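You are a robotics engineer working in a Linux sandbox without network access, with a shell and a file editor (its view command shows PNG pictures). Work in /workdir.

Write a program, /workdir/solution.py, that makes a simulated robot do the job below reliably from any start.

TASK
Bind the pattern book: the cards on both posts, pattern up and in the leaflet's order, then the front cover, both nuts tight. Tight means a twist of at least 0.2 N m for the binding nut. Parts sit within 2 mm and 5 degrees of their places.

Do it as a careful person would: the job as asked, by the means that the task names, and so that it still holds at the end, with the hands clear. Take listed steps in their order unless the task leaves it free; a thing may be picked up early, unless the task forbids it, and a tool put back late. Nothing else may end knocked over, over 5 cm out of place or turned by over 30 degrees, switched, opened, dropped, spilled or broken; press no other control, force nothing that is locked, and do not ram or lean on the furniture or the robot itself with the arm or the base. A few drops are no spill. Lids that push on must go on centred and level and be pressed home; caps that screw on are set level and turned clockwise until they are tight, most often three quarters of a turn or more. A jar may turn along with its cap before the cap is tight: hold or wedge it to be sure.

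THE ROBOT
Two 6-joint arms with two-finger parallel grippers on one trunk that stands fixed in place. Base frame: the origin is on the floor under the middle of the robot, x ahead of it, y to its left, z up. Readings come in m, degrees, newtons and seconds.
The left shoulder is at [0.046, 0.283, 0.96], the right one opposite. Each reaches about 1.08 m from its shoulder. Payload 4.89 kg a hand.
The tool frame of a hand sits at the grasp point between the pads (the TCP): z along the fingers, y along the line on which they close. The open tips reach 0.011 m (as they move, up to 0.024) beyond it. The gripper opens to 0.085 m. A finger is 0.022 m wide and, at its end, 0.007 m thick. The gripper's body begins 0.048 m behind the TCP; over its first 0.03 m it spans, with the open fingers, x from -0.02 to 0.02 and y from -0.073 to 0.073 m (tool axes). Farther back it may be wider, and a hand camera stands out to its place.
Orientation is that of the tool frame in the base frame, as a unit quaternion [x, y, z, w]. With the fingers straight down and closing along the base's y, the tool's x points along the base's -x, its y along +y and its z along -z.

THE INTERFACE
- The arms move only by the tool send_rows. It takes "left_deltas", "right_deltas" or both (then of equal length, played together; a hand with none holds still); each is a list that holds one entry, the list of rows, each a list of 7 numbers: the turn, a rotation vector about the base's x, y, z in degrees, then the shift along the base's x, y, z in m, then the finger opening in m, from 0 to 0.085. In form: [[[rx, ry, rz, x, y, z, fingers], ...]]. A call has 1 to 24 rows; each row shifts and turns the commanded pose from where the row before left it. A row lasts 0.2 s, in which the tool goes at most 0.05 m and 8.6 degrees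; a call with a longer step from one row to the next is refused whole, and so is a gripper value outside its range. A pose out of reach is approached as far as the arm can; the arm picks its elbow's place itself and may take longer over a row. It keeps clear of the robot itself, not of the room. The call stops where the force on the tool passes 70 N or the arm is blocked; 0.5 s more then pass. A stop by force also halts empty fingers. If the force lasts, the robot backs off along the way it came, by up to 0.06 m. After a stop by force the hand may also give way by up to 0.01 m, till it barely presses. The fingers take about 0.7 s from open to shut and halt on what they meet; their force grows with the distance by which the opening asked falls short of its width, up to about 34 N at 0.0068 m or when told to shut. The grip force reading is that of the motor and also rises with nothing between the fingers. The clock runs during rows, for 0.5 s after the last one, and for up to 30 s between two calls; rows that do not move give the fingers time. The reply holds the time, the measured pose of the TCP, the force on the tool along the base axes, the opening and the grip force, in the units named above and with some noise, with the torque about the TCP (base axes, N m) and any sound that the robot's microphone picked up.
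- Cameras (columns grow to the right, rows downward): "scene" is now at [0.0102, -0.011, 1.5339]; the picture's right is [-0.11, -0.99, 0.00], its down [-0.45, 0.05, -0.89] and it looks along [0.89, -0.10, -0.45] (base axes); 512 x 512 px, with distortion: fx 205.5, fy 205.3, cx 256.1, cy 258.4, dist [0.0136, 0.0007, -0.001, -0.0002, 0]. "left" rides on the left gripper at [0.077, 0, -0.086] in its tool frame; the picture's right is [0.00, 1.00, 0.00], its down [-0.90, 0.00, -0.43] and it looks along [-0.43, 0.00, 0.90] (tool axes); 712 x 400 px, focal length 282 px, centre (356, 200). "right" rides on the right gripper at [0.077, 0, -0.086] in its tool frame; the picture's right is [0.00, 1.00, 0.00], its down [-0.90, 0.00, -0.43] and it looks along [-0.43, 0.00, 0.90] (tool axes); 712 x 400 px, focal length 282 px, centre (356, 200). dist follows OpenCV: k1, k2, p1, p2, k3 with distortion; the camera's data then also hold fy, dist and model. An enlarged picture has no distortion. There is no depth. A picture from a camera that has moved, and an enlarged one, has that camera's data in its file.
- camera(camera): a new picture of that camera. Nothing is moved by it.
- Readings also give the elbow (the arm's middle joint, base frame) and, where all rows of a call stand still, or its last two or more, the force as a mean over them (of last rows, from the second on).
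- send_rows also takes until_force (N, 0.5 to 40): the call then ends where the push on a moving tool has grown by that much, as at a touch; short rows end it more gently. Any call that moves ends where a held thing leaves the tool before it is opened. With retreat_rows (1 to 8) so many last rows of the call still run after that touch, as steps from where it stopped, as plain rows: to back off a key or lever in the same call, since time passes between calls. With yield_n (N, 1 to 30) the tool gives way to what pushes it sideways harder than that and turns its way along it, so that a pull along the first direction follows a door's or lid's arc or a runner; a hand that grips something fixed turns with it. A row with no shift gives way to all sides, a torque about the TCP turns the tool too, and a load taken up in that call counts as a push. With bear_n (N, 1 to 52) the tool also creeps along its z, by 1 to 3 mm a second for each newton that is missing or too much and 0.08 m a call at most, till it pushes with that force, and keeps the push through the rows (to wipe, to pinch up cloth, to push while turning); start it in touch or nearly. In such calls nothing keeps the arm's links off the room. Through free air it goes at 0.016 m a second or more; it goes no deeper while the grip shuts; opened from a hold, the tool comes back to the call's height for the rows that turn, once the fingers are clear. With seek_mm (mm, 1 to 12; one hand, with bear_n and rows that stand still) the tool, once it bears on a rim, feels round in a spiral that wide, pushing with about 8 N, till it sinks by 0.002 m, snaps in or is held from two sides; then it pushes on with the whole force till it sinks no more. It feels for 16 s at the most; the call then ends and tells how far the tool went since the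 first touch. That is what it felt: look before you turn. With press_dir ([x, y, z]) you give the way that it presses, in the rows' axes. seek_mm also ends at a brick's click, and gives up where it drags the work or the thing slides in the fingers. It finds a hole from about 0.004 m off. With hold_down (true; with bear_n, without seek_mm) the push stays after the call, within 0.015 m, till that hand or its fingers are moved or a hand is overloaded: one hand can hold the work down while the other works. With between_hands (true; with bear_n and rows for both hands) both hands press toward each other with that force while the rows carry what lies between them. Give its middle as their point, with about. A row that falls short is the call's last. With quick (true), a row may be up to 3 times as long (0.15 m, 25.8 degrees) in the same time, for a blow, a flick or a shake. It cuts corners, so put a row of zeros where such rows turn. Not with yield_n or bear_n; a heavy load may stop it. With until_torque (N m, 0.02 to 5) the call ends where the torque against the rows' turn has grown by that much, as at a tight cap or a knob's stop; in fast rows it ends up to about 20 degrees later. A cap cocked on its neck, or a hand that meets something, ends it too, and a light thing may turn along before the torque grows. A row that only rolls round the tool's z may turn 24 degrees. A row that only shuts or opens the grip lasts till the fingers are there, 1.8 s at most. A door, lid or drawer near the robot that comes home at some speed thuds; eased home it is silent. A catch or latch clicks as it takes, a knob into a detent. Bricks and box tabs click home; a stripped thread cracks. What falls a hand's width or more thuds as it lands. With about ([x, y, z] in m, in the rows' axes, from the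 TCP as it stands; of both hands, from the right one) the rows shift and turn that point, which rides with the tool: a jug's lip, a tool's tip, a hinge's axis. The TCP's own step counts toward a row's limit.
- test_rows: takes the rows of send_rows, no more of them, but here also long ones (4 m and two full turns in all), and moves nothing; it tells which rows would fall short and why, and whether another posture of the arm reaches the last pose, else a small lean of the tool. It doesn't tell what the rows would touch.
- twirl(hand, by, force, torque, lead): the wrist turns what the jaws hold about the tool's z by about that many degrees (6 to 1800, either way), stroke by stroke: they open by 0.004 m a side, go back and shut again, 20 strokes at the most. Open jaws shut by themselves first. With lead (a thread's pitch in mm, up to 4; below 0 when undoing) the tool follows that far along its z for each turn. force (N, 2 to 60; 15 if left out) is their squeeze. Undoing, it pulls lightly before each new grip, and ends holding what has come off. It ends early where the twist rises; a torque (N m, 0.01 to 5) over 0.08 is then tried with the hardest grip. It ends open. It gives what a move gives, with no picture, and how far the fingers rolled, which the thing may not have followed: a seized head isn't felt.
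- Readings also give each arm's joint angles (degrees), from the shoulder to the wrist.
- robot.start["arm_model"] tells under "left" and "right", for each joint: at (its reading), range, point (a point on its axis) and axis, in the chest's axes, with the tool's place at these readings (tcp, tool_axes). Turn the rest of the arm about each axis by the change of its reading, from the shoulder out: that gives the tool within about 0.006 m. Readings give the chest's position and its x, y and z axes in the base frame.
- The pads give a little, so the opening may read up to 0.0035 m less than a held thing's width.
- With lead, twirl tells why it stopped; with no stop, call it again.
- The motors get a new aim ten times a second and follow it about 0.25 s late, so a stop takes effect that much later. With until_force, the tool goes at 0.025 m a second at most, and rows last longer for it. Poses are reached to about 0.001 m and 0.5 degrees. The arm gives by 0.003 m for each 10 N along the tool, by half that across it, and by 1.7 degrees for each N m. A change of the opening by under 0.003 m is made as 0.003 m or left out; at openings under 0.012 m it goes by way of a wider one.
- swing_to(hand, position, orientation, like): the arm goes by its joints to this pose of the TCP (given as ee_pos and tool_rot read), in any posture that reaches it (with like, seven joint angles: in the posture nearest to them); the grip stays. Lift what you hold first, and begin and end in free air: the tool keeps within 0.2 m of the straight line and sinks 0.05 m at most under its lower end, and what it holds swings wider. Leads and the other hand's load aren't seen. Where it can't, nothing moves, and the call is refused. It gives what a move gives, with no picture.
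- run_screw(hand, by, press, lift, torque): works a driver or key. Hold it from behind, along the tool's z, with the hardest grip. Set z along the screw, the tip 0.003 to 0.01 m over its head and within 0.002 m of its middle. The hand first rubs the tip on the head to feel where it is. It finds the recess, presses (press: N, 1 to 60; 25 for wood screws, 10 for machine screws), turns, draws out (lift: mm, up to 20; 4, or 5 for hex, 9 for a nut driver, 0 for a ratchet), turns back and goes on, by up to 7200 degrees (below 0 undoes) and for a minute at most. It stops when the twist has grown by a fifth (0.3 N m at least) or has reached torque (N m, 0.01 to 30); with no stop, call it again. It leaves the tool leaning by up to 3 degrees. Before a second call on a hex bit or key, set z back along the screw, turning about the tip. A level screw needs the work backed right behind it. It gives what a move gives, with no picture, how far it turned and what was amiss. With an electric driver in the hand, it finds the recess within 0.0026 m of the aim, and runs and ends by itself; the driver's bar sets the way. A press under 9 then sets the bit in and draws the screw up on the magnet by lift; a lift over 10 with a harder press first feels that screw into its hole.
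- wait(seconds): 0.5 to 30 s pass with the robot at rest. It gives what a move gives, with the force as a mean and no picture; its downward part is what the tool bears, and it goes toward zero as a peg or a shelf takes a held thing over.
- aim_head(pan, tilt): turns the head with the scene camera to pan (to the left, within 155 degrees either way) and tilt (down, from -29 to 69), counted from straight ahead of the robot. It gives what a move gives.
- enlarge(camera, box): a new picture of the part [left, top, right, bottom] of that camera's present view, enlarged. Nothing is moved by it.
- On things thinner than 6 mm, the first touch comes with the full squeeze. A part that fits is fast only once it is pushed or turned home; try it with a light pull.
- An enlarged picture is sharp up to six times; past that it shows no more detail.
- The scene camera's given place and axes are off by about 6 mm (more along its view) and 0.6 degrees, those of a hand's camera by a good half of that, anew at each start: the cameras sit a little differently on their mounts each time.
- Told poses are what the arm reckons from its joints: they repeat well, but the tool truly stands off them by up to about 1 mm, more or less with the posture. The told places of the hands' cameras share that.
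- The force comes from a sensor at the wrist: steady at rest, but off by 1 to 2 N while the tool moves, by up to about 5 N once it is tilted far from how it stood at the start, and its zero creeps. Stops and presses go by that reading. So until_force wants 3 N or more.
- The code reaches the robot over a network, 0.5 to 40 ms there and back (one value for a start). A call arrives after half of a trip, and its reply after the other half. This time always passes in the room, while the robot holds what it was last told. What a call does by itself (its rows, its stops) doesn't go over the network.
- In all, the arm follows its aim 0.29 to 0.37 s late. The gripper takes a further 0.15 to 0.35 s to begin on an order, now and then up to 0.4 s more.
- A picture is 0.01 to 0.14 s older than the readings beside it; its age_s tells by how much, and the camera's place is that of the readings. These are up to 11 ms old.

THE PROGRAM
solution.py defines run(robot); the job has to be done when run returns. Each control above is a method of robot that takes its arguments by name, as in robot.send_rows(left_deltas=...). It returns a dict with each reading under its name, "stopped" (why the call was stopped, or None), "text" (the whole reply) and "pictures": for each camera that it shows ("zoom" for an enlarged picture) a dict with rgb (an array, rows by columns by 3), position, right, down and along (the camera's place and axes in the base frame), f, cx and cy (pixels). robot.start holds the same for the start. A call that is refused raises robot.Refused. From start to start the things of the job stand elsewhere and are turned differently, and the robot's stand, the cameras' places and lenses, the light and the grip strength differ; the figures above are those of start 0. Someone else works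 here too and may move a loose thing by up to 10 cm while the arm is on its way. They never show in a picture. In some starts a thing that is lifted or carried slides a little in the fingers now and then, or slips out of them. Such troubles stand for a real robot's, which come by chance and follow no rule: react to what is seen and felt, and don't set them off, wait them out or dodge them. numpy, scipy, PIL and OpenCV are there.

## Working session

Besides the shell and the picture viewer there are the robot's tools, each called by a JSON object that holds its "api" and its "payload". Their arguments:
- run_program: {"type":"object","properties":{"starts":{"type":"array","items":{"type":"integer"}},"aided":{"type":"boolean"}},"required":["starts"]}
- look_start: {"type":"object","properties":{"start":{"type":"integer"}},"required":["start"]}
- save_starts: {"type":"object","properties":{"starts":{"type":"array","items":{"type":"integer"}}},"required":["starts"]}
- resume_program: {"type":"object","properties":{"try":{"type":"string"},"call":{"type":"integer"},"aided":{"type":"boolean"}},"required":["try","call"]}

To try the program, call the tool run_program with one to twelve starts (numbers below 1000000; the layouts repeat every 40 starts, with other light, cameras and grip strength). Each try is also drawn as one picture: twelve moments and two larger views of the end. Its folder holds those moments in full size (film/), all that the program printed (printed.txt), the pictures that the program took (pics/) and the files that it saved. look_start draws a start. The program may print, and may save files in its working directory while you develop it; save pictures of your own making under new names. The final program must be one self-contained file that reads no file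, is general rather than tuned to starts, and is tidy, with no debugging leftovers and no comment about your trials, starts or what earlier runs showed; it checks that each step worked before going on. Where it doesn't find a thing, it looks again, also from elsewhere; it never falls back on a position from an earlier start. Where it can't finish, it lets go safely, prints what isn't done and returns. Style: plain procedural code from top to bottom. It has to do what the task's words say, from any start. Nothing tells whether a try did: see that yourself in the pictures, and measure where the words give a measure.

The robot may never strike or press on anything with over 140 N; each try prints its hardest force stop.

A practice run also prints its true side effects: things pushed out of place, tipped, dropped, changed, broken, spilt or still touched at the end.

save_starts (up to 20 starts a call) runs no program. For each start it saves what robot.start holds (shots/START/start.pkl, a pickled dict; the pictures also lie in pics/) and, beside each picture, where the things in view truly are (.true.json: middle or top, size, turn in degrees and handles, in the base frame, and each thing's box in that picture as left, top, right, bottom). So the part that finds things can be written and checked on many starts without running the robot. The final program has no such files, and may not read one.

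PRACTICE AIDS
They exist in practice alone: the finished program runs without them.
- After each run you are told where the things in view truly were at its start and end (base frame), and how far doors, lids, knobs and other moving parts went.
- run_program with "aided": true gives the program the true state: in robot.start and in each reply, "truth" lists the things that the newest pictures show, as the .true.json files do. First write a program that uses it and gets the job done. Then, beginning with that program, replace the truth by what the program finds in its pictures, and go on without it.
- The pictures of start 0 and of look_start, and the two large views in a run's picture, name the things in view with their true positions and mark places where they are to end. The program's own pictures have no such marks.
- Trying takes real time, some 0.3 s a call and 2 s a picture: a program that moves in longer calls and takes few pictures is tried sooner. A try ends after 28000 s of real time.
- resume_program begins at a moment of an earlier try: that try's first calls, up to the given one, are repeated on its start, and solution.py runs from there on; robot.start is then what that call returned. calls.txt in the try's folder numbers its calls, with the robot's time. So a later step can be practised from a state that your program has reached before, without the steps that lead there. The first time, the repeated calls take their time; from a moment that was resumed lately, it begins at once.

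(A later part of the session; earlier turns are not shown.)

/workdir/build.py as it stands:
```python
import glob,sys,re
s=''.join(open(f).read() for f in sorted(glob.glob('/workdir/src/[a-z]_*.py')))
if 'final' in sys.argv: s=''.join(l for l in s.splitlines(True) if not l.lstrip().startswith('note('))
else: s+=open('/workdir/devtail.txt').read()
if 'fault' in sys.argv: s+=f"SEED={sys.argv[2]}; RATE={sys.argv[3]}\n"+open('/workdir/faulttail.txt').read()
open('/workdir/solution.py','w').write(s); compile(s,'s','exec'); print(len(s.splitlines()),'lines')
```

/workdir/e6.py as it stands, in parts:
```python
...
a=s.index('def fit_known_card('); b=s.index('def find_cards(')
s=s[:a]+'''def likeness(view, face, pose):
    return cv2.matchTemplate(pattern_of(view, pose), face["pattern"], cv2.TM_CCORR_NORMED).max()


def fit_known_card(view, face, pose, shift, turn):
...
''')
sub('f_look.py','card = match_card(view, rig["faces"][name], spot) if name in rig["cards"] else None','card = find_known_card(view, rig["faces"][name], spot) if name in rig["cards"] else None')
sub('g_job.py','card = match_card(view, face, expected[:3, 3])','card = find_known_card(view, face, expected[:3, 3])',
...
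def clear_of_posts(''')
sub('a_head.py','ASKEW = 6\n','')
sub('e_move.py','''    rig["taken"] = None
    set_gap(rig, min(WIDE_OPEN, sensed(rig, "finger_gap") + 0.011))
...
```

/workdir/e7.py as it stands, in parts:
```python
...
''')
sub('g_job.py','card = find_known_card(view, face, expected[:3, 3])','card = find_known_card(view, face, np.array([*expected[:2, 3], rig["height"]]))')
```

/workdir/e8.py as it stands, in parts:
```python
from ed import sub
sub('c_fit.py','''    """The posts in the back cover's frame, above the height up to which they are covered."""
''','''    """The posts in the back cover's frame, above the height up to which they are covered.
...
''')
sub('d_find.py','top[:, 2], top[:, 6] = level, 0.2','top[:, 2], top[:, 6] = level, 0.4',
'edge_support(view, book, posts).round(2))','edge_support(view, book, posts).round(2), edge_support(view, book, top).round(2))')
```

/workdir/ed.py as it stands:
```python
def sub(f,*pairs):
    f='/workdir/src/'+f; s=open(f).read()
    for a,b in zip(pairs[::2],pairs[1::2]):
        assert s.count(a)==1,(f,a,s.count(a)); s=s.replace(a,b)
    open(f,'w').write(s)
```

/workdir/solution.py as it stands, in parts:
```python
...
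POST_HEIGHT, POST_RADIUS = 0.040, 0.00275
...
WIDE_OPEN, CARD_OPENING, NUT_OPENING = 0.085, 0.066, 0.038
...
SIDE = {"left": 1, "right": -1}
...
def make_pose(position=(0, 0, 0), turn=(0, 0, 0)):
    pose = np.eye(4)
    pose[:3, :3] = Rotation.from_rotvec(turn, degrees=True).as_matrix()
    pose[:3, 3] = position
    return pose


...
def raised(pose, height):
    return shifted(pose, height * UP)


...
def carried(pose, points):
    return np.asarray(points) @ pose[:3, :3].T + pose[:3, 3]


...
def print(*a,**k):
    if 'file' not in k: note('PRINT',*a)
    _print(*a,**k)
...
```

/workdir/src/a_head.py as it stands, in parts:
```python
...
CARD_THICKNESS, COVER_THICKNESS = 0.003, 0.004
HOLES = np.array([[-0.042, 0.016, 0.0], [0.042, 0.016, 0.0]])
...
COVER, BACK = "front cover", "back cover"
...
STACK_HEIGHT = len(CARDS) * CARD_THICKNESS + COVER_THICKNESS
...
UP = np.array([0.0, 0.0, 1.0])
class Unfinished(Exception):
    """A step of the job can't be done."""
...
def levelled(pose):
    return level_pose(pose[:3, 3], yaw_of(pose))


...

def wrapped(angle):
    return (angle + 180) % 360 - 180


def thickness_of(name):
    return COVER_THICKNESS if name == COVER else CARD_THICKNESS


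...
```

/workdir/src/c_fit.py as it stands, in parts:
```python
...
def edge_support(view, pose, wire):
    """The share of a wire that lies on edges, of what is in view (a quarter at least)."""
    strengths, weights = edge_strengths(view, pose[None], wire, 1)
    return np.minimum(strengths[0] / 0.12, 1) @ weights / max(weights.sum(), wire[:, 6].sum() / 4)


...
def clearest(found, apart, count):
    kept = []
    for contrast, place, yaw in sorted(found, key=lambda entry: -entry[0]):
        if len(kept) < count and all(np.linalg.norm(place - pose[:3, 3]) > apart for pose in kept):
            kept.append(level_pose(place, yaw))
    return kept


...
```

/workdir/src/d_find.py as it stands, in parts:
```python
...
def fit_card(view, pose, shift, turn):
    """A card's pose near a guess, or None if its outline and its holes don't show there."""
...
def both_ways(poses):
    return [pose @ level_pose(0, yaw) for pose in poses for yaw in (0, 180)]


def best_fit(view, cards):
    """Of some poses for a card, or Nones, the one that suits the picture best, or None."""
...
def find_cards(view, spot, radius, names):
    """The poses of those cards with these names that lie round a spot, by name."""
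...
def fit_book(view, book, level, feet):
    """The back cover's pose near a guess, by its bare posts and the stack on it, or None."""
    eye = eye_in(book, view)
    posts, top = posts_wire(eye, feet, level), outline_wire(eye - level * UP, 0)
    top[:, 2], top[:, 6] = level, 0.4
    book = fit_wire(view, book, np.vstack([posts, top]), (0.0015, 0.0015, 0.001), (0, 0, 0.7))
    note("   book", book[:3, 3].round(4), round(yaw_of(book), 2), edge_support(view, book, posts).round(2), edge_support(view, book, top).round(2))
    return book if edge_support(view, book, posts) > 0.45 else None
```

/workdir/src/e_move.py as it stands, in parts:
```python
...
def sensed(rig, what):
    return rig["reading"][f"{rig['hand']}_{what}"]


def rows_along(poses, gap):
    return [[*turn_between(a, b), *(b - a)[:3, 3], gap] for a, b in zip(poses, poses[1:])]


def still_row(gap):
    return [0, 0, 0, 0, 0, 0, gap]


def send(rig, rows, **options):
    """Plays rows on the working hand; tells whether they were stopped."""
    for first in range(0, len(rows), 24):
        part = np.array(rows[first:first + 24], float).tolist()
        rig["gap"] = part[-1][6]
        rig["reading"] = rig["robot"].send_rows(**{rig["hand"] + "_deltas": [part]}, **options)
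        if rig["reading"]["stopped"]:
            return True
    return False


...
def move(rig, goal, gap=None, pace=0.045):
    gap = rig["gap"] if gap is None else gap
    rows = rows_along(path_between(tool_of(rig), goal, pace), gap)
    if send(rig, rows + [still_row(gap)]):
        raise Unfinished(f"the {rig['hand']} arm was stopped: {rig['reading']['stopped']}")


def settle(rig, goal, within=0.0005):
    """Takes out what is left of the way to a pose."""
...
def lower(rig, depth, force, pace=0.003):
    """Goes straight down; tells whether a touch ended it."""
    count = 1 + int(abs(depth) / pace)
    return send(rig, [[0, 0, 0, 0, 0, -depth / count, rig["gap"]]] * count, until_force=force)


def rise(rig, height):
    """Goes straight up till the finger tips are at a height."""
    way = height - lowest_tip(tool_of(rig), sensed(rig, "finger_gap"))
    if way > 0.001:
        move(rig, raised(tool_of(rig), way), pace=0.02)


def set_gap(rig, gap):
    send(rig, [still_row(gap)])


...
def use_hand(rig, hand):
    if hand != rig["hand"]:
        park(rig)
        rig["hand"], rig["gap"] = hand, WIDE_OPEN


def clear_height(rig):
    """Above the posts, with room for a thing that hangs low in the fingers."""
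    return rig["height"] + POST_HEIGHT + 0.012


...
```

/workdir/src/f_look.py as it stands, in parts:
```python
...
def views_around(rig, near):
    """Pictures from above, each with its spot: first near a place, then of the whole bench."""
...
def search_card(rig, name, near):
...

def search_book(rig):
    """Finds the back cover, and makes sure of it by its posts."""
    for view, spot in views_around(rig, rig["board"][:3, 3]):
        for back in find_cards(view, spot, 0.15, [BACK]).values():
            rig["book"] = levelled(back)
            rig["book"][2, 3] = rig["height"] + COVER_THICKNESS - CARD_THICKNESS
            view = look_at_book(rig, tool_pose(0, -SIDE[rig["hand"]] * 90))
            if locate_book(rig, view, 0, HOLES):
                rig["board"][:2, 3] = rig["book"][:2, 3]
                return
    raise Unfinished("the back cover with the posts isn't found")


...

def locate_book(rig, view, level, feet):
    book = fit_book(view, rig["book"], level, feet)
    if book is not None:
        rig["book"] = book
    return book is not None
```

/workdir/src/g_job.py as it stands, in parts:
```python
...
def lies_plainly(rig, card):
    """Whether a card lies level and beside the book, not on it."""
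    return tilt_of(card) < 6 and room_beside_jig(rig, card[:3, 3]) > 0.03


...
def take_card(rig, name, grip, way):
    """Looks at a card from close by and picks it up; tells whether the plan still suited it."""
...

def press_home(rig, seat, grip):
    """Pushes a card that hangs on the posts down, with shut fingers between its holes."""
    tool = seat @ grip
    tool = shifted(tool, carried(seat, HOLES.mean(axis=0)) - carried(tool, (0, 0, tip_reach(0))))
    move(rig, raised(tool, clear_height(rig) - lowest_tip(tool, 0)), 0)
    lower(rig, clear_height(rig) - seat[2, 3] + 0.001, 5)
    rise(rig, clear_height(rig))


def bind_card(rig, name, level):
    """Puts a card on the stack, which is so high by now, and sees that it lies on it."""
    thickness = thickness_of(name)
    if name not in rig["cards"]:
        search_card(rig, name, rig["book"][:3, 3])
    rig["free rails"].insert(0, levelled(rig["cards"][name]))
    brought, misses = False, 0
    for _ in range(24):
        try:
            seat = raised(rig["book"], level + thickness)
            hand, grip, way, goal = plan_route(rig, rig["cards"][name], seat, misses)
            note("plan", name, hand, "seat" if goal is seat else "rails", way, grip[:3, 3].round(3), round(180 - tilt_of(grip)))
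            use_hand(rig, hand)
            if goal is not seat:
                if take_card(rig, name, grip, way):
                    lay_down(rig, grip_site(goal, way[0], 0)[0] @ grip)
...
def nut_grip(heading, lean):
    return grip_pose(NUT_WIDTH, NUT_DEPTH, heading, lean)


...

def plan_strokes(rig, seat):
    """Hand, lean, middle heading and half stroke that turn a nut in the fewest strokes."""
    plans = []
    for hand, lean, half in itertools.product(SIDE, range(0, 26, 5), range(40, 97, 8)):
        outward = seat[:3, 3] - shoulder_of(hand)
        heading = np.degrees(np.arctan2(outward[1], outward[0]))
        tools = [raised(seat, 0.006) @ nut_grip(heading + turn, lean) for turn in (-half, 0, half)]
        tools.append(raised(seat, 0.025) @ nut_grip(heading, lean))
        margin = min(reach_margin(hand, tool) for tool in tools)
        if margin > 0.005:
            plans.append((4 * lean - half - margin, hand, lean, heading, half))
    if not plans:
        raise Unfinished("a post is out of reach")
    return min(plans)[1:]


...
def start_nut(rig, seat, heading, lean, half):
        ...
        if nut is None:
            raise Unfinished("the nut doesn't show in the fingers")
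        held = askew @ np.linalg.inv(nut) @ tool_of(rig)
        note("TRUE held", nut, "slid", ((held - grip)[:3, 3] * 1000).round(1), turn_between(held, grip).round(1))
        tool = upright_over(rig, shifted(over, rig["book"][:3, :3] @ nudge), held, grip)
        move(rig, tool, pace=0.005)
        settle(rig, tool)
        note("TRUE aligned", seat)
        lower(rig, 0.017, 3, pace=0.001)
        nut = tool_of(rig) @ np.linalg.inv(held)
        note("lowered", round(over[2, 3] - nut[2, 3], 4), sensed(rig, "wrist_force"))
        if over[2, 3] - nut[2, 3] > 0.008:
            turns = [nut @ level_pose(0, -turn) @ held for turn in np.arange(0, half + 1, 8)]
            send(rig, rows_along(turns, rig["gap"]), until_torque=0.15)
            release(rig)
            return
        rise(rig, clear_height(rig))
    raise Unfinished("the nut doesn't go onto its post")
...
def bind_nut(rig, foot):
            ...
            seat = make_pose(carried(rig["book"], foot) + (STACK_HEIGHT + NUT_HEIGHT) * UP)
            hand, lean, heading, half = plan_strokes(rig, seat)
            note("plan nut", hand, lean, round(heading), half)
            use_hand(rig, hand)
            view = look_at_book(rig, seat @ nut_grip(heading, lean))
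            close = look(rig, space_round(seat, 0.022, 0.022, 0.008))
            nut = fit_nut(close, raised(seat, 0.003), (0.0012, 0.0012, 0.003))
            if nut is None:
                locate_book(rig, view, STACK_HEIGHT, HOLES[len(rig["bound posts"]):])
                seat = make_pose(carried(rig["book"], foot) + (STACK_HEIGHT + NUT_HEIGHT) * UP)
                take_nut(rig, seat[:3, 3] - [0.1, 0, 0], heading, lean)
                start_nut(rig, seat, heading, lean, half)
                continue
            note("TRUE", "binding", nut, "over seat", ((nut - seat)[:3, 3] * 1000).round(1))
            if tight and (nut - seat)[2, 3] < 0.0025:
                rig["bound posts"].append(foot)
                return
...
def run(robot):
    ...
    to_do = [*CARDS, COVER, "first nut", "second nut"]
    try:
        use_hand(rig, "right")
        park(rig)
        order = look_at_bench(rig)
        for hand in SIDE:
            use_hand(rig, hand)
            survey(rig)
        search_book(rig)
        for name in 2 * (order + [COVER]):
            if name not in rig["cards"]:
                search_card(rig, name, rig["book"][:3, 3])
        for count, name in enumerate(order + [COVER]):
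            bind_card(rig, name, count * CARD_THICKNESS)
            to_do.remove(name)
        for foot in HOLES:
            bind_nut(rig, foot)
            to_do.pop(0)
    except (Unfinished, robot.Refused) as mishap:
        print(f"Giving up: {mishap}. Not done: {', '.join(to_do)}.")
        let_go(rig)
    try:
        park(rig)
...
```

View /workdir/pics/m.png

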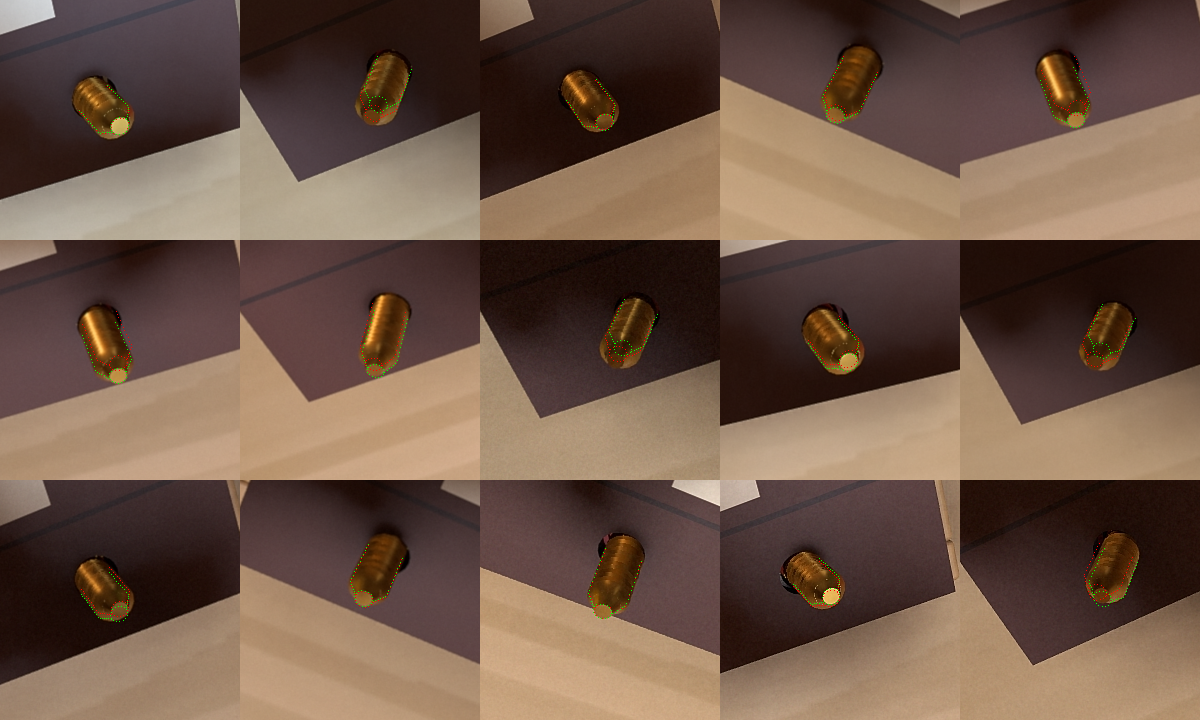

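```bash
cd /workdir && for r in runs/015_* runs/017_* runs/019_*; do awk '/plan nut/{n=1} / lowered /{ if(n) printf "%s ", $4 }' $r/log.txt; done; echo
cat > e9.py <<'E'
from ed import sub
sub('d_find.py','''    return book if edge_support(view, book, posts) > 0.45 else None
''','''    seen = edge_support(view, book, posts) > 0.45 and edge_support(view, book, top) > 0.55
    return book if seen else None
''')
sub('f_look.py','''def search_book(rig):
    """Finds the back cover, and makes sure of it by its posts."""
    for view, spot in views_around(rig, rig["board"][:3, 3]):
        for back in find_cards(view, spot, 0.15, [BACK]).values():
            rig["book"] = levelled(back)
''','''def search_book(rig, top, level):
    """Finds the book by its top card, at a level over the back cover, and then by its posts."""
    for view, spot in views_around(rig, rig["board"][:3, 3]):
        for card in find_cards(view, spot + level * UP, 0.15, [top]).values():
            rig["book"] = levelled(card)
''','''            if locate_book(rig, view, 0, HOLES):
''','''            if locate_book(rig, view, level):
''','''    raise Unfinished("the back cover with the posts isn't found")
''','''    raise Unfinished("the posts aren't found")
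''','''def locate_book(rig, view, level, feet):
    book = fit_book(view, rig["book"], level, feet)
''','''def locate_book(rig, view, level):
    """Brings the book's pose up to date; tells whether the posts show where they were."""
    book = fit_book(view, rig["book"], level, HOLES[len(rig["bound posts"]):])
''')
sub('g_job.py','''def bind_card(rig, name, level):
    """Puts a card on the stack, which is so high by now, and sees that it lies on it."""
    thickness = thickness_of(name)
''','''def bind_card(rig, name, stack):
    """Puts a card on the stack, named from the back cover up, and sees that it lies on it."""
    thickness, level = thickness_of(name), (len(stack) - 1) * CARD_THICKNESS
''','''    brought, misses = False, 0
    for _ in range(24):''','''    brought, searched, misses = False, False, 0
    for _ in range(24):''','''                press_home(rig, seat, grip)
                continue
            locate_book(rig, view, level, HOLES)
            if take_card(rig, name, grip, way):
                brought, misses = True, 0
''','''                press_home(rig, seat, grip)
            elif not (locate_book(rig, view, level) or searched):
                search_card(rig, name, seat[:3, 3])
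                if lies_plainly(rig, rig["cards"][name]):
                    search_book(rig, stack[-1], level)
                    searched = True
            elif take_card(rig, name, grip, way):
                brought, searched, misses = True, False, 0
''','''locate_book(rig, view, STACK_HEIGHT, HOLES[len(rig["bound posts"]):])''','''locate_book(rig, view, STACK_HEIGHT)''',
'''        search_book(rig)
''','''        search_book(rig, BACK, 0)
''','''            bind_card(rig, name, count * CARD_THICKNESS)
''','''            bind_card(rig, name, [BACK] + order[:count])
''')
E
python3 e9.py; python3 build.py; awk 'length>100' src/*.py | grep -v 'note('
```

```text
0.011 0.0112 0.0126 0.012 0.0116 0.0112 0.0056 0.0104 0.012 0.0112 0.012 0.0066 0.0051 0.0054 0.0116 0.0109 0.0114 0.0117 0.0121 0.0117 0.0109 0.013 0.0111 0.0108 0.0119 0.0115 0.0113 0.0119 0.0121 0.0105 0.0114 0.0129 0.0122 0.0118 0.0109 0.0115 0.0114 0.0114 0.0108 0.0118 0.0116 0.0107 0.0108 0.0112 
1391 lines
                card = best_fit(view, [fit_card(view, guess, (0.002, 0.002, height), (tilt, tilt, 2))
        use_hand(rig, max(SIDE, key=lambda hand: SIDE[hand] * spot[1] + 0.2 * (hand == rig["hand"])))
    along, across, _ = np.abs(carried(np.linalg.inv(tool) @ rig["book"], HOLES + POST_HEIGHT * UP)).T
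```

```bash
cd /workdir && cat > e10.py <<'E'
from ed import sub
sub('g_job.py','''        lower(rig, 0.017, 3, pace=0.001)
''','''        if not lower(rig, 0.017, 3, pace=0.001):
            raise Unfinished("the post isn't felt under the nut")
''','''    along, across, _ = np.abs(carried(np.linalg.inv(tool) @ rig["book"], HOLES + POST_HEIGHT * UP)).T
''','''    tips = carried(np.linalg.inv(tool) @ rig["book"], HOLES + POST_HEIGHT * UP)
    along, across, _ = np.abs(tips).T
''')
sub('f_look.py','''        use_hand(rig, max(SIDE, key=lambda hand: SIDE[hand] * spot[1] + 0.2 * (hand == rig["hand"])))
''','''        if SIDE[rig["hand"]] * spot[1] < -0.1:
            use_hand(rig, "left" if spot[1] > 0 else "right")
''')
sub('d_find.py','''                card = best_fit(view, [fit_card(view, guess, (0.002, 0.002, height), (tilt, tilt, 2))
                                       for guess in both_ways([pose])])
''','''                doubts = (0.002, 0.002, height), (tilt, tilt, 2)
                card = best_fit(view, [fit_card(view, way, *doubts) for way in both_ways([pose])])
''')
sub('e_move.py','''        rig["reading"] = rig["robot"].send_rows(**{rig["hand"] + "_deltas": [part]}, **options)
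''','''        try:
            rig["reading"] = rig["robot"].send_rows(**{rig["hand"] + "_deltas": [part]}, **options)
        except rig["robot"].Refused as refusal:
            raise Unfinished(f"a move was refused: {refusal}") from refusal
''')
E
python3 e10.py; python3 build.py; cat >> solution.py <<'E'
def _run(robot):
    rig = {"robot": robot, "reading": robot.start, "hand": "left", "gap": WIDE_OPEN, "taken": None, "height": 0.764, "mounts": {}}
    for p in ((0.817,0.122,0.805),(0.817,0.038,0.805)):
        seat=make_pose(p)
        hand, lean, heading, half = plan_strokes(rig, seat)
        use_hand(rig, hand)
        tool = seat @ nut_grip(heading+36, lean)
        move(rig, raised(tool, 0.02), NUT_OPENING); settle(rig, raised(tool, 0.02), 0.0008)
        lower(rig,0.02,4)
        def yaw():
            r=robot.camera(camera=hand); return [(t['yaw'],t['centre'][2]) for t in r['truth'] if 'nut' in t['name'] and abs(t['centre'][1]-p[1])<0.01]
        print(p,hand,yaw())
        zero = sensed(rig, "moment")[2]
        send(rig, [still_row(0)] * 3)
        path = [seat @ nut_grip(heading + turn, lean) for turn in np.arange(36, -37, -2.5)]
        for row in rows_along(path, 0):
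            send(rig,[row]); tw=sensed(rig, "moment")[2] - zero
            print(round(tw,2), yaw(), end='; ')
            if tw>0.33: break
        set_gap(rig,NUT_OPENING); rise(rig,clear_height(rig)); print()
E
tail -3 runs/019_start62/calls.txt; grep 'tight\|plan nut' runs/019_start62/log.txt
```

```text
1397 lines
389 690.2 s enlarge
390 690.3 s enlarge
391 693.9 s send_rows
 186  288.0 plan nut left 0 -21 96
 206  322.0 plan nut left 0 -22 96
 282  486.0 tight [0.28 0.28 0.31 0.33] 12 39.8 [3.5, 0.7, 0.5]
 284  488.6 plan nut left 0 -22 96
 287  490.7 plan nut left 0 -27 96
 309  521.6 plan nut left 0 -27 96
 385  685.5 tight [0.25 0.25 0.33 0.33] 10 39.5 [-0.6, 4.0, 0.3]
 387  688.1 plan nut left 0 -27 96
 391  693.9 PRINT The book is bound: black, purple, blue, green, yellow, orange, red, front cover, both nuts tight.
```

{"api": "resume_program", "payload": {"try": "019_start62", "call": 391, "aided": true}}

```text
start 62: the program ran to its end; ended at 715 s after 18 calls; force stops 0; side effects: none; picture: runs/020_start62/film.png
truly, at the start (base frame, m): black pattern card middle [0.731, -0.085, 0.762], turned -90.0 degrees; purple pattern card middle [0.831, 0.405, 0.762], turned -90.0 degrees; blue pattern card middle [0.831, -0.245, 0.762], turned -90.0 degrees; green pattern card middle [0.731, 0.245, 0.762], turned -90.0 degrees; yellow pattern card middle [0.831, -0.085, 0.762], turned -90.0 degrees; orange pattern card middle [0.731, 0.405, 0.762], turned -90.0 degrees; red pattern card middle [0.831, 0.245, 0.762], turned -90.0 degrees; front cover middle [0.731, -0.245, 0.763], turned -90.0 degrees; binding nut middle [0.706, 0.12, 0.76], turned -90.0 degrees; binding nut middle [0.706, 0.04, 0.76], turned -90.0 degrees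; back cover middle [0.801, 0.08, 0.783], turned -90.0 degrees; kit board middle [0.781, 0.08, 0.752], turned -90.0 degrees
truly, at the end (base frame, m): black pattern card middle [0.801, 0.08, 0.766], turned -91.0 degrees; purple pattern card middle [0.801, 0.08, 0.769], turned -90.0 degrees; blue pattern card middle [0.801, 0.08, 0.772], turned -91.0 degrees; green pattern card middle [0.801, 0.08, 0.775], turned -91.0 degrees; yellow pattern card middle [0.801, 0.081, 0.778], turned -91.0 degrees; orange pattern card middle [0.8, 0.08, 0.781], turned -90.0 degrees; red pattern card middle [0.801, 0.08, 0.784], turned -90.0 degrees; front cover middle [0.8, 0.08, 0.788], turned -91.0 degrees; binding nut middle [0.817, 0.038, 0.797], turned -121.0 degrees; binding nut middle [0.817, 0.122, 0.797], turned -120.0 degrees; back cover middle [0.801, 0.08, 0.783], turned -91.0 degrees; kit board middle [0.781, 0.08, 0.752], turned -90.0 degrees; leaflet middle [1.085, 0.177, 0.873], turned -93.0 degrees
(0.817, 0.122, 0.805) left [(-116.0, 0.797)]
0.31 [(-118.0, 0.797)]; 0.35 [(-120.0, 0.797)]; 
(0.817, 0.038, 0.805) left [(-119.0, 0.797)]
0.37 [(-120.0, 0.797)]; 
time 714.8
```

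```bash
cd /workdir && python3 build.py final && cat > lint.py <<'E'
import ast,builtins,collections
s=open('solution.py').read(); t=ast.parse(s)
loads=collections.Counter(n.id for n in ast.walk(t) if isinstance(n,ast.Name) and isinstance(n.ctx,ast.Load))
top=set()
for n in t.body:
    if isinstance(n,(ast.FunctionDef,ast.ClassDef)): top.add(n.name)
    elif isinstance(n,ast.Assign): top|={x.id for x in ast.walk(n) if isinstance(x,ast.Name) and isinstance(x.ctx,ast.Store)}
    elif isinstance(n,(ast.Import,ast.ImportFrom)): top|={a.asname or a.name for a in n.names}
print('unused top',[x for x in top if not loads[x]])
for f in t.body:
    if isinstance(f,ast.FunctionDef):
        st={x.id for x in ast.walk(f) if isinstance(x,ast.Name) and isinstance(x.ctx,ast.Store)}|{a.arg for a in ast.walk(f) if isinstance(a,ast.arg)}|{x.name for x in ast.walk(f) if isinstance(x,(ast.FunctionDef,ast.ExceptHandler)) and x is not f and x.name}
        ld={x.id for x in ast.walk(f) if isinstance(x,ast.Name) and isinstance(x.ctx,ast.Load)}
        if st-ld-{'_'}: print(f.name,'unused',st-ld-{'_'})
        if ld-st-top-set(dir(builtins)): print(f.name,'undefined',ld-st-top-set(dir(builtins)))
        if st&top: print(f.name,'shadows',st&top)
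for i,l in enumerate(s.splitlines(),1):
    if len(l)>100 or l!=l.rstrip(): print(i,'long')
print('triple blanks',s.count('\n\n\n\n'), [w for w in ('note','truth','open(','start 0','trial','debug') if w in s])
E
python3 lint.py
```

```text
1334 lines
unused top ['wrapped', 'run']
edge_strengths shadows {'along'}
clearest unused {'contrast'}
find_board shadows {'along'}
grip_pose shadows {'along'}
path_between shadows {'share'}
grip_site shadows {'share', 'along'}
clear_of_posts shadows {'along'}
plan_carry shadows {'along'}
plan_route shadows {'share', 'along'}
upright_over shadows {'share'}
plan_strokes unused {'rig'}
triple blanks 1 []
```

```bash
cd /workdir && cat > e11.py <<'E'
from ed import sub
sub('a_head.py','''def wrapped(angle):
    return (angle + 180) % 360 - 180


''','')
sub('c_fit.py','for contrast, place, yaw in sorted(found','for _, place, yaw in sorted(found')
sub('g_job.py','def plan_strokes(rig, seat):','def plan_strokes(seat):','plan_strokes(rig, seat)','plan_strokes(seat)')
s=open('/workdir/src/b_views.py').read().rstrip('\n')+'\n'; open('/workdir/src/b_views.py','w').write(s)
for f in ('devtail.txt','dev.py'):
    s=open(f).read(); open(f,'w').write(s.rstrip('\n')+'\ndef wrapped(a): return (a+180)%360-180\n')
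E
python3 e11.py && python3 build.py final && python3 lint.py | grep -v shadows; rm -rf src_bak2; cp -r src src_bak2; cp solution.py final_v1.py
```

```text
1328 lines
unused top ['run']
triple blanks 0 []
```

{"api": "run_program", "payload": {"starts": [120,122,124,126,127,129,130,133,135,137,138,140]}}

```text
start 120: the program ran to its end; ended at 897 s after 519 calls; force stops 0; side effects: none; picture: runs/021_start120/film.png
truly, at the start (base frame, m): black pattern card middle [0.831, -0.185, 0.762], turned -90.0 degrees; purple pattern card middle [0.931, 0.305, 0.762], turned -90.0 degrees; blue pattern card middle [0.931, -0.345, 0.762], turned -90.0 degrees; green pattern card middle [0.831, 0.145, 0.762], turned -90.0 degrees; yellow pattern card middle [0.931, -0.185, 0.762], turned -90.0 degrees; orange pattern card middle [0.831, 0.305, 0.762], turned -90.0 degrees; red pattern card middle [0.931, 0.145, 0.762], turned -90.0 degrees; front cover middle [0.831, -0.345, 0.763], turned -90.0 degrees; binding nut middle [0.806, 0.02, 0.76], turned -90.0 degrees; binding nut middle [0.806, -0.06, 0.76], turned -90.0 degrees
truly, at the end (base frame, m): black pattern card middle [0.901, -0.021, 0.766], turned -90.0 degrees; purple pattern card middle [0.901, -0.021, 0.769], turned -90.0 degrees; blue pattern card middle [0.901, -0.02, 0.772], turned -91.0 degrees; green pattern card middle [0.901, -0.02, 0.775], turned -91.0 degrees; yellow pattern card middle [0.901, -0.021, 0.778], turned -91.0 degrees; orange pattern card middle [0.901, -0.021, 0.781], turned -91.0 degrees; red pattern card middle [0.901, -0.02, 0.784], turned -91.0 degrees; front cover middle [0.901, -0.02, 0.788], turned -91.0 degrees; binding nut middle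 [0.917, -0.063, 0.797], turned -116.0 degrees; binding nut middle [0.917, 0.021, 0.797], turned -112.0 degrees
The book is bound: black, purple, blue, green, yellow, orange, red, front cover, both nuts tight.

start 122: the program ran to its end; ended at 663 s after 378 calls; force stops 0; side effects: none; picture: runs/021_start122/film.png
truly, at the start (base frame, m): black pattern card middle [0.731, 0.015, 0.762], turned -90.0 degrees; purple pattern card middle [0.831, 0.505, 0.762], turned -90.0 degrees; blue pattern card middle [0.831, -0.145, 0.762], turned -90.0 degrees; green pattern card middle [0.731, 0.345, 0.762], turned -90.0 degrees; yellow pattern card middle [0.831, 0.015, 0.762], turned -90.0 degrees; orange pattern card middle [0.731, 0.505, 0.762], turned -90.0 degrees; red pattern card middle [0.831, 0.345, 0.762], turned -90.0 degrees; front cover middle [0.731, -0.145, 0.763], turned -90.0 degrees; binding nut middle [0.715, 0.221, 0.76], turned -105.0 degrees; binding nut middle [0.706, 0.14, 0.76], turned -90.0 degrees
truly, at the end (base frame, m): black pattern card middle [0.801, 0.179, 0.766], turned -91.0 degrees; purple pattern card middle [0.801, 0.179, 0.769], turned -90.0 degrees; blue pattern card middle [0.802, 0.18, 0.772], turned -90.0 degrees; green pattern card middle [0.801, 0.18, 0.775], turned -90.0 degrees; yellow pattern card middle [0.801, 0.18, 0.778], turned -90.0 degrees; orange pattern card middle [0.802, 0.179, 0.781], turned -90.0 degrees; red pattern card middle [0.802, 0.18, 0.784], turned -90.0 degrees; front cover middle [0.802, 0.179, 0.788], turned -90.0 degrees; binding nut middle [0.817, 0.137, 0.797], turned -136.0 degrees; binding nut middle [0.818, 0.221, 0.797], turned -116.0 degrees
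The book is bound: black, purple, blue, green, yellow, orange, red, front cover, both nuts tight.

start 124: the program ran to its end; ended at 641 s after 374 calls; force stops 0; side effects: none; picture: runs/021_start124/film.png
truly, at the start (base frame, m): black pattern card middle [0.731, -0.035, 0.762], turned -90.0 degrees; purple pattern card middle [0.831, 0.455, 0.762], turned -90.0 degrees; blue pattern card middle [0.831, -0.195, 0.762], turned -90.0 degrees; green pattern card middle [0.731, 0.295, 0.762], turned -90.0 degrees; yellow pattern card middle [0.831, -0.035, 0.762], turned -90.0 degrees; orange pattern card middle [0.731, 0.455, 0.762], turned -90.0 degrees; red pattern card middle [0.831, 0.295, 0.762], turned -90.0 degrees; front cover middle [0.731, -0.195, 0.763], turned -90.0 degrees; binding nut middle [0.706, 0.17, 0.76], turned -90.0 degrees; binding nut middle [0.716, 0.097, 0.76], turned -73.0 degrees; back cover middle [0.801, 0.13, 0.783], turned -90.0 degrees; kit board middle [0.781, 0.13, 0.752], turned -90.0 degrees
truly, at the end (base frame, m): black pattern card middle [0.802, 0.129, 0.766], turned -90.0 degrees; purple pattern card middle [0.801, 0.13, 0.769], turned -90.0 degrees; blue pattern card middle [0.801, 0.13, 0.772], turned -90.0 degrees; green pattern card middle [0.802, 0.129, 0.775], turned -90.0 degrees; yellow pattern card middle [0.802, 0.13, 0.778], turned -90.0 degrees; orange pattern card middle [0.801, 0.13, 0.781], turned -90.0 degrees; red pattern card middle [0.801, 0.129, 0.784], turned -90.0 degrees; front cover middle [0.801, 0.129, 0.788], turned -90.0 degrees; binding nut middle [0.817, 0.087, 0.797], turned -118.0 degrees; binding nut middle [0.818, 0.171, 0.797], turned -100.0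 degrees
The book is bound: black, purple, blue, green, yellow, orange, red, front cover, both nuts tight.

start 126: the program ran to its end; ended at 736 s after 411 calls; force stops 0; side effects: none; picture: runs/021_start126/film.png
truly, at the start (base frame, m): black pattern card middle [0.731, -0.135, 0.762], turned -90.0 degrees; purple pattern card middle [0.831, 0.355, 0.762], turned -90.0 degrees; blue pattern card middle [0.831, -0.295, 0.762], turned -90.0 degrees; green pattern card middle [0.731, 0.195, 0.762], turned -90.0 degrees; yellow pattern card middle [0.831, -0.135, 0.762], turned -90.0 degrees; orange pattern card middle [0.731, 0.355, 0.762], turned -90.0 degrees; red pattern card middle [0.831, 0.195, 0.762], turned -90.0 degrees; front cover middle [0.731, -0.295, 0.763], turned -90.0 degrees; binding nut middle [0.698, 0.047, 0.76], turned 17.0 degrees; binding nut middle [0.703, -0.03, 0.76], turned -105.0 degrees; kit board middle [0.781, 0.03, 0.752], turned -90.0 degrees; back cover middle [0.801, 0.03, 0.783], turned -90.0 degrees
truly, at the end (base frame, m): black pattern card middle [0.811, 0.033, 0.769], turned -101.0 degrees; purple pattern card middle [0.812, 0.034, 0.772], turned -101.0 degrees; blue pattern card middle [0.812, 0.034, 0.775], turned -101.0 degrees; green pattern card middle [0.811, 0.033, 0.778], turned -101.0 degrees; yellow pattern card middle [0.812, 0.033, 0.781], turned -101.0 degrees; orange pattern card middle [0.811, 0.033, 0.784], turned -101.0 degrees; red pattern card middle [0.811, 0.033, 0.786], turned -101.0 degrees; front cover middle [0.811, 0.033, 0.79], turned -101.0 degrees; binding nut middle [0.819, -0.012, 0.798], turned -26.0 degrees; binding nut middle [0.835, 0.071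, 0.8], turned -140.0 degrees
The book is bound: black, purple, blue, green, yellow, orange, red, front cover, both nuts tight.

start 127: the program ran to its end; ended at 687 s after 403 calls; force stops 0; side effects: none; picture: runs/021_start127/film.png
truly, at the start (base frame, m): black pattern card middle [0.781, -0.135, 0.762], turned -90.0 degrees; purple pattern card middle [0.881, 0.355, 0.762], turned -90.0 degrees; blue pattern card middle [0.881, -0.295, 0.762], turned -90.0 degrees; green pattern card middle [0.781, 0.195, 0.762], turned -90.0 degrees; yellow pattern card middle [0.881, -0.135, 0.762], turned -90.0 degrees; orange pattern card middle [0.781, 0.355, 0.762], turned -90.0 degrees; red pattern card middle [0.881, 0.195, 0.762], turned -90.0 degrees; front cover middle [0.781, -0.295, 0.763], turned -90.0 degrees; binding nut middle [0.756, 0.07, 0.76], turned -90.0 degrees; binding nut middle [0.756, -0.01, 0.76], turned -90.0 degrees
truly, at the end (base frame, m): black pattern card middle [0.851, 0.031, 0.766], turned -91.0 degrees; purple pattern card middle [0.851, 0.03, 0.769], turned -91.0 degrees; blue pattern card middle [0.851, 0.03, 0.772], turned -91.0 degrees; green pattern card middle [0.851, 0.031, 0.775], turned -90.0 degrees; yellow pattern card middle [0.851, 0.031, 0.778], turned -91.0 degrees; orange pattern card middle [0.851, 0.03, 0.781], turned -91.0 degrees; red pattern card middle [0.851, 0.031, 0.784], turned -91.0 degrees; front cover middle [0.851, 0.03, 0.788], turned -90.0 degrees; binding nut middle [0.866, -0.012, 0.797], turned -116.0 degrees; binding nut middle [0.867, 0.072, 0.797], turned -115.0 degrees
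The book is bound: black, purple, blue, green, yellow, orange, red, front cover, both nuts tight.

start 129: the program ran to its end; ended at 676 s after 421 calls; force stops 0; side effects: none; picture: runs/021_start129/film.png
truly, at the start (base frame, m): black pattern card middle [0.731, 0.015, 0.762], turned -90.0 degrees; purple pattern card middle [0.831, 0.505, 0.762], turned -90.0 degrees; blue pattern card middle [0.831, -0.145, 0.762], turned -90.0 degrees; green pattern card middle [0.731, 0.345, 0.762], turned -90.0 degrees; yellow pattern card middle [0.831, 0.015, 0.762], turned -90.0 degrees; orange pattern card middle [0.731, 0.505, 0.762], turned -90.0 degrees; red pattern card middle [0.831, 0.345, 0.762], turned -90.0 degrees; front cover middle [0.731, -0.145, 0.763], turned -90.0 degrees; binding nut middle [0.706, 0.22, 0.76], turned -90.0 degrees; binding nut middle [0.694, 0.129, 0.76], turned 76.0 degrees; kit board middle [0.781, 0.18, 0.752], turned -90.0 degrees; back cover middle [0.801, 0.18, 0.783], turned -90.0 degrees
truly, at the end (base frame, m): black pattern card middle [0.801, 0.181, 0.766], turned -91.0 degrees; purple pattern card middle [0.801, 0.181, 0.769], turned -91.0 degrees; blue pattern card middle [0.8, 0.18, 0.772], turned -91.0 degrees; green pattern card middle [0.801, 0.181, 0.775], turned -90.0 degrees; yellow pattern card middle [0.801, 0.181, 0.778], turned -90.0 degrees; orange pattern card middle [0.801, 0.181, 0.781], turned -91.0 degrees; red pattern card middle [0.801, 0.181, 0.784], turned -91.0 degrees; front cover middle [0.801, 0.18, 0.788], turned -91.0 degrees; binding nut middle [0.817, 0.138, 0.797], turned -121.0 degrees; binding nut middle [0.817, 0.222, 0.797], turned 50.0 degrees
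red: the left arm was stopped: stopped in row 5 (left hand): the held thing left the tool; the commanded pose is now the measured one
red: the fingers didn't close on the thing
The book is bound: black, purple, blue, green, yellow, orange, red, front cover, both nuts tight.

start 130: the program ran to its end; ended at 652 s after 404 calls; force stops 0; side effects: none; picture: runs/021_start130/film.png
truly, at the start (base frame, m): black pattern card middle [0.731, 0.015, 0.762], turned -90.0 degrees; purple pattern card middle [0.831, 0.505, 0.762], turned -90.0 degrees; blue pattern card middle [0.831, -0.145, 0.762], turned -90.0 degrees; green pattern card middle [0.731, 0.345, 0.762], turned -90.0 degrees; yellow pattern card middle [0.831, 0.015, 0.762], turned -90.0 degrees; orange pattern card middle [0.731, 0.505, 0.762], turned -90.0 degrees; red pattern card middle [0.831, 0.345, 0.762], turned -90.0 degrees; front cover middle [0.731, -0.145, 0.763], turned -90.0 degrees; binding nut middle [0.706, 0.22, 0.76], turned -90.0 degrees; binding nut middle [0.706, 0.14, 0.76], turned -90.0 degrees
truly, at the end (base frame, m): black pattern card middle [0.801, 0.18, 0.766], turned -90.0 degrees; purple pattern card middle [0.801, 0.18, 0.769], turned -90.0 degrees; blue pattern card middle [0.801, 0.18, 0.772], turned -91.0 degrees; green pattern card middle [0.802, 0.181, 0.775], turned -91.0 degrees; yellow pattern card middle [0.801, 0.18, 0.778], turned -91.0 degrees; orange pattern card middle [0.802, 0.18, 0.781], turned -91.0 degrees; red pattern card middle [0.802, 0.18, 0.784], turned -91.0 degrees; front cover middle [0.802, 0.181, 0.788], turned -91.0 degrees; binding nut middle [0.817, 0.138, 0.797], turned -122.0 degrees; binding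 nut middle [0.818, 0.222, 0.797], turned -116.0 degrees
nut: the fingers didn't close on the thing
The book is bound: black, purple, blue, green, yellow, orange, red, front cover, both nuts tight.

start 133: the program ran to its end; ended at 691 s after 397 calls; force stops 0; side effects: none; picture: runs/021_start133/film.png
truly, at the start (base frame, m): black pattern card middle [0.781, -0.135, 0.762], turned -90.0 degrees; purple pattern card middle [0.881, 0.355, 0.762], turned -90.0 degrees; blue pattern card middle [0.881, -0.295, 0.762], turned -90.0 degrees; green pattern card middle [0.781, 0.195, 0.762], turned -90.0 degrees; yellow pattern card middle [0.881, -0.135, 0.762], turned -90.0 degrees; orange pattern card middle [0.781, 0.355, 0.762], turned -90.0 degrees; red pattern card middle [0.881, 0.195, 0.762], turned -90.0 degrees; front cover middle [0.781, -0.295, 0.763], turned -90.0 degrees; binding nut middle [0.741, 0.055, 0.76], turned -13.0 degrees; binding nut middle [0.756, -0.01, 0.76], turned -90.0 degrees; back cover middle [0.851, 0.03, 0.783], turned -90.0 degrees; kit board middle [0.831, 0.03, 0.752], turned -90.0 degrees
truly, at the end (base frame, m): black pattern card middle [0.851, 0.03, 0.766], turned -90.0 degrees; purple pattern card middle [0.851, 0.03, 0.769], turned -91.0 degrees; blue pattern card middle [0.851, 0.03, 0.772], turned -90.0 degrees; green pattern card middle [0.851, 0.031, 0.775], turned -91.0 degrees; yellow pattern card middle [0.851, 0.03, 0.778], turned -90.0 degrees; orange pattern card middle [0.851, 0.03, 0.781], turned -90.0 degrees; red pattern card middle [0.851, 0.031, 0.784], turned -91.0 degrees; front cover middle [0.852, 0.031, 0.788], turned -91.0 degrees; binding nut middle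 [0.867, -0.012, 0.797], turned -45.0 degrees; binding nut middle [0.867, 0.072, 0.797], turned -116.0 degrees
The book is bound: black, purple, blue, green, yellow, orange, red, front cover, both nuts tight.

start 135: the program ran to its end; ended at 737 s after 432 calls; force stops 0; side effects: none; picture: runs/021_start135/film.png
truly, at the start (base frame, m): black pattern card middle [0.831, -0.035, 0.762], turned -90.0 degrees; purple pattern card middle [0.931, 0.455, 0.762], turned -90.0 degrees; blue pattern card middle [0.931, -0.195, 0.762], turned -90.0 degrees; green pattern card middle [0.831, 0.295, 0.762], turned -90.0 degrees; yellow pattern card middle [0.931, -0.035, 0.762], turned -90.0 degrees; orange pattern card middle [0.831, 0.455, 0.762], turned -90.0 degrees; red pattern card middle [0.931, 0.295, 0.762], turned -90.0 degrees; front cover middle [0.831, -0.195, 0.763], turned -90.0 degrees; binding nut middle [0.806, 0.17, 0.76], turned -90.0 degrees; binding nut middle [0.814, 0.1, 0.76], turned 89.0 degrees; kit board middle [0.881, 0.13, 0.752], turned -90.0 degrees; back cover middle [0.901, 0.13, 0.783], turned -90.0 degrees
truly, at the end (base frame, m): black pattern card middle [0.901, 0.13, 0.766], turned -91.0 degrees; purple pattern card middle [0.9, 0.13, 0.769], turned -90.0 degrees; blue pattern card middle [0.901, 0.13, 0.772], turned -90.0 degrees; green pattern card middle [0.901, 0.131, 0.775], turned -90.0 degrees; yellow pattern card middle [0.901, 0.131, 0.778], turned -91.0 degrees; orange pattern card middle [0.901, 0.131, 0.781], turned -90.0 degrees; red pattern card middle [0.901, 0.131, 0.784], turned -90.0 degrees; front cover middle [0.901, 0.131, 0.788], turned -90.0 degrees; binding nut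 middle [0.917, 0.089, 0.797], turned -124.0 degrees; binding nut middle [0.917, 0.173, 0.797], turned 60.0 degrees
The book is bound: black, purple, blue, green, yellow, orange, red, front cover, both nuts tight.

start 137: the program ran to its end; ended at 760 s after 437 calls; force stops 0; side effects: none; picture: runs/021_start137/film.png
truly, at the start (base frame, m): black pattern card middle [0.731, -0.085, 0.762], turned -90.0 degrees; purple pattern card middle [0.831, 0.405, 0.762], turned -90.0 degrees; blue pattern card middle [0.831, -0.245, 0.762], turned -90.0 degrees; green pattern card middle [0.731, 0.245, 0.762], turned -90.0 degrees; yellow pattern card middle [0.831, -0.085, 0.762], turned -90.0 degrees; orange pattern card middle [0.731, 0.405, 0.762], turned -90.0 degrees; red pattern card middle [0.831, 0.245, 0.762], turned -90.0 degrees; front cover middle [0.731, -0.245, 0.763], turned -90.0 degrees; binding nut middle [0.706, 0.12, 0.76], turned -90.0 degrees; binding nut middle [0.706, 0.04, 0.76], turned -90.0 degrees; back cover middle [0.801, 0.08, 0.783], turned -90.0 degrees; kit board middle [0.781, 0.08, 0.752], turned -90.0 degrees
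truly, at the end (base frame, m): black pattern card middle [0.801, 0.081, 0.766], turned -90.0 degrees; purple pattern card middle [0.8, 0.081, 0.769], turned -90.0 degrees; blue pattern card middle [0.8, 0.081, 0.772], turned -90.0 degrees; green pattern card middle [0.801, 0.081, 0.775], turned -90.0 degrees; yellow pattern card middle [0.801, 0.081, 0.778], turned -90.0 degrees; orange pattern card middle [0.801, 0.081, 0.781], turned -90.0 degrees; red pattern card middle [0.8, 0.081, 0.784], turned -90.0 degrees; front cover middle [0.8, 0.081, 0.788], turned -90.0 degrees; binding nut middle [0.817, 0.039, 0.797], turned -124.0 degrees; binding nut middle [0.817, 0.123, 0.797], turned -119.0 degrees
purple: the left arm was stopped: stopped in row 9 (left hand): the held thing left the tool; the commanded pose is now the measured one
The book is bound: black, purple, blue, green, yellow, orange, red, front cover, both nuts tight.

start 138: the program ran to its end; ended at 793 s after 465 calls; force stops 0; side effects: none; picture: runs/021_start138/film.png
truly, at the start (base frame, m): black pattern card middle [0.831, -0.085, 0.762], turned -90.0 degrees; purple pattern card middle [0.931, 0.405, 0.762], turned -90.0 degrees; blue pattern card middle [0.931, -0.245, 0.762], turned -90.0 degrees; green pattern card middle [0.831, 0.245, 0.762], turned -90.0 degrees; yellow pattern card middle [0.931, -0.085, 0.762], turned -90.0 degrees; orange pattern card middle [0.831, 0.405, 0.762], turned -90.0 degrees; red pattern card middle [0.931, 0.245, 0.762], turned -90.0 degrees; front cover middle [0.831, -0.245, 0.763], turned -90.0 degrees; binding nut middle [0.806, 0.12, 0.76], turned -90.0 degrees; binding nut middle [0.825, 0.033, 0.76], turned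 -177.0 degrees; leaflet middle [0.36, 0.949, 1.373], turned 0.0 degrees
truly, at the end (base frame, m): black pattern card middle [0.901, 0.081, 0.766], turned -90.0 degrees; purple pattern card middle [0.901, 0.081, 0.769], turned -91.0 degrees; blue pattern card middle [0.901, 0.081, 0.772], turned -91.0 degrees; green pattern card middle [0.901, 0.081, 0.775], turned -91.0 degrees; yellow pattern card middle [0.902, 0.081, 0.778], turned -91.0 degrees; orange pattern card middle [0.901, 0.081, 0.781], turned -91.0 degrees; red pattern card middle [0.902, 0.08, 0.784], turned -91.0 degrees; front cover middle [0.902, 0.08, 0.788], turned -91.0 degrees; binding nut middle [0.917, 0.038, 0.797], turned -120.0 degrees; binding nut middle [0.917, 0.122, 0.797], turned 143.0 degrees
The book is bound: black, purple, blue, green, yellow, orange, red, front cover, both nuts tight.

start 140: the program ran to its end; ended at 694 s after 402 calls; force stops 0; side effects: none; picture: runs/021_start140/film.png
truly, at the start (base frame, m): black pattern card middle [0.731, -0.135, 0.762], turned -90.0 degrees; purple pattern card middle [0.831, 0.355, 0.762], turned -90.0 degrees; blue pattern card middle [0.831, -0.295, 0.762], turned -90.0 degrees; green pattern card middle [0.731, 0.195, 0.762], turned -90.0 degrees; yellow pattern card middle [0.831, -0.135, 0.762], turned -90.0 degrees; orange pattern card middle [0.731, 0.355, 0.762], turned -90.0 degrees; red pattern card middle [0.831, 0.195, 0.762], turned -90.0 degrees; front cover middle [0.731, -0.295, 0.763], turned -90.0 degrees; binding nut middle [0.726, 0.08, 0.76], turned 109.0 degrees; binding nut middle [0.706, -0.01, 0.76], turned -90.0 degrees; back cover middle [0.801, 0.03, 0.783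], turned -90.0 degrees; kit board middle [0.781, 0.03, 0.752], turned -90.0 degrees
truly, at the end (base frame, m): black pattern card middle [0.801, 0.03, 0.766], turned -91.0 degrees; purple pattern card middle [0.801, 0.03, 0.769], turned -91.0 degrees; blue pattern card middle [0.801, 0.03, 0.772], turned -91.0 degrees; green pattern card middle [0.801, 0.029, 0.775], turned -90.0 degrees; yellow pattern card middle [0.8, 0.03, 0.778], turned -91.0 degrees; orange pattern card middle [0.8, 0.03, 0.781], turned -91.0 degrees; red pattern card middle [0.801, 0.03, 0.784], turned -91.0 degrees; front cover middle [0.8, 0.03, 0.788], turned -91.0 degrees; binding nut middle [0.817, -0.012, 0.797], turned 79.0 degrees; binding nut middle [0.817, 0.072, 0.797], turned -120.0 degrees
The book is bound: black, purple, blue, green, yellow, orange, red, front cover, both nuts tight.
```

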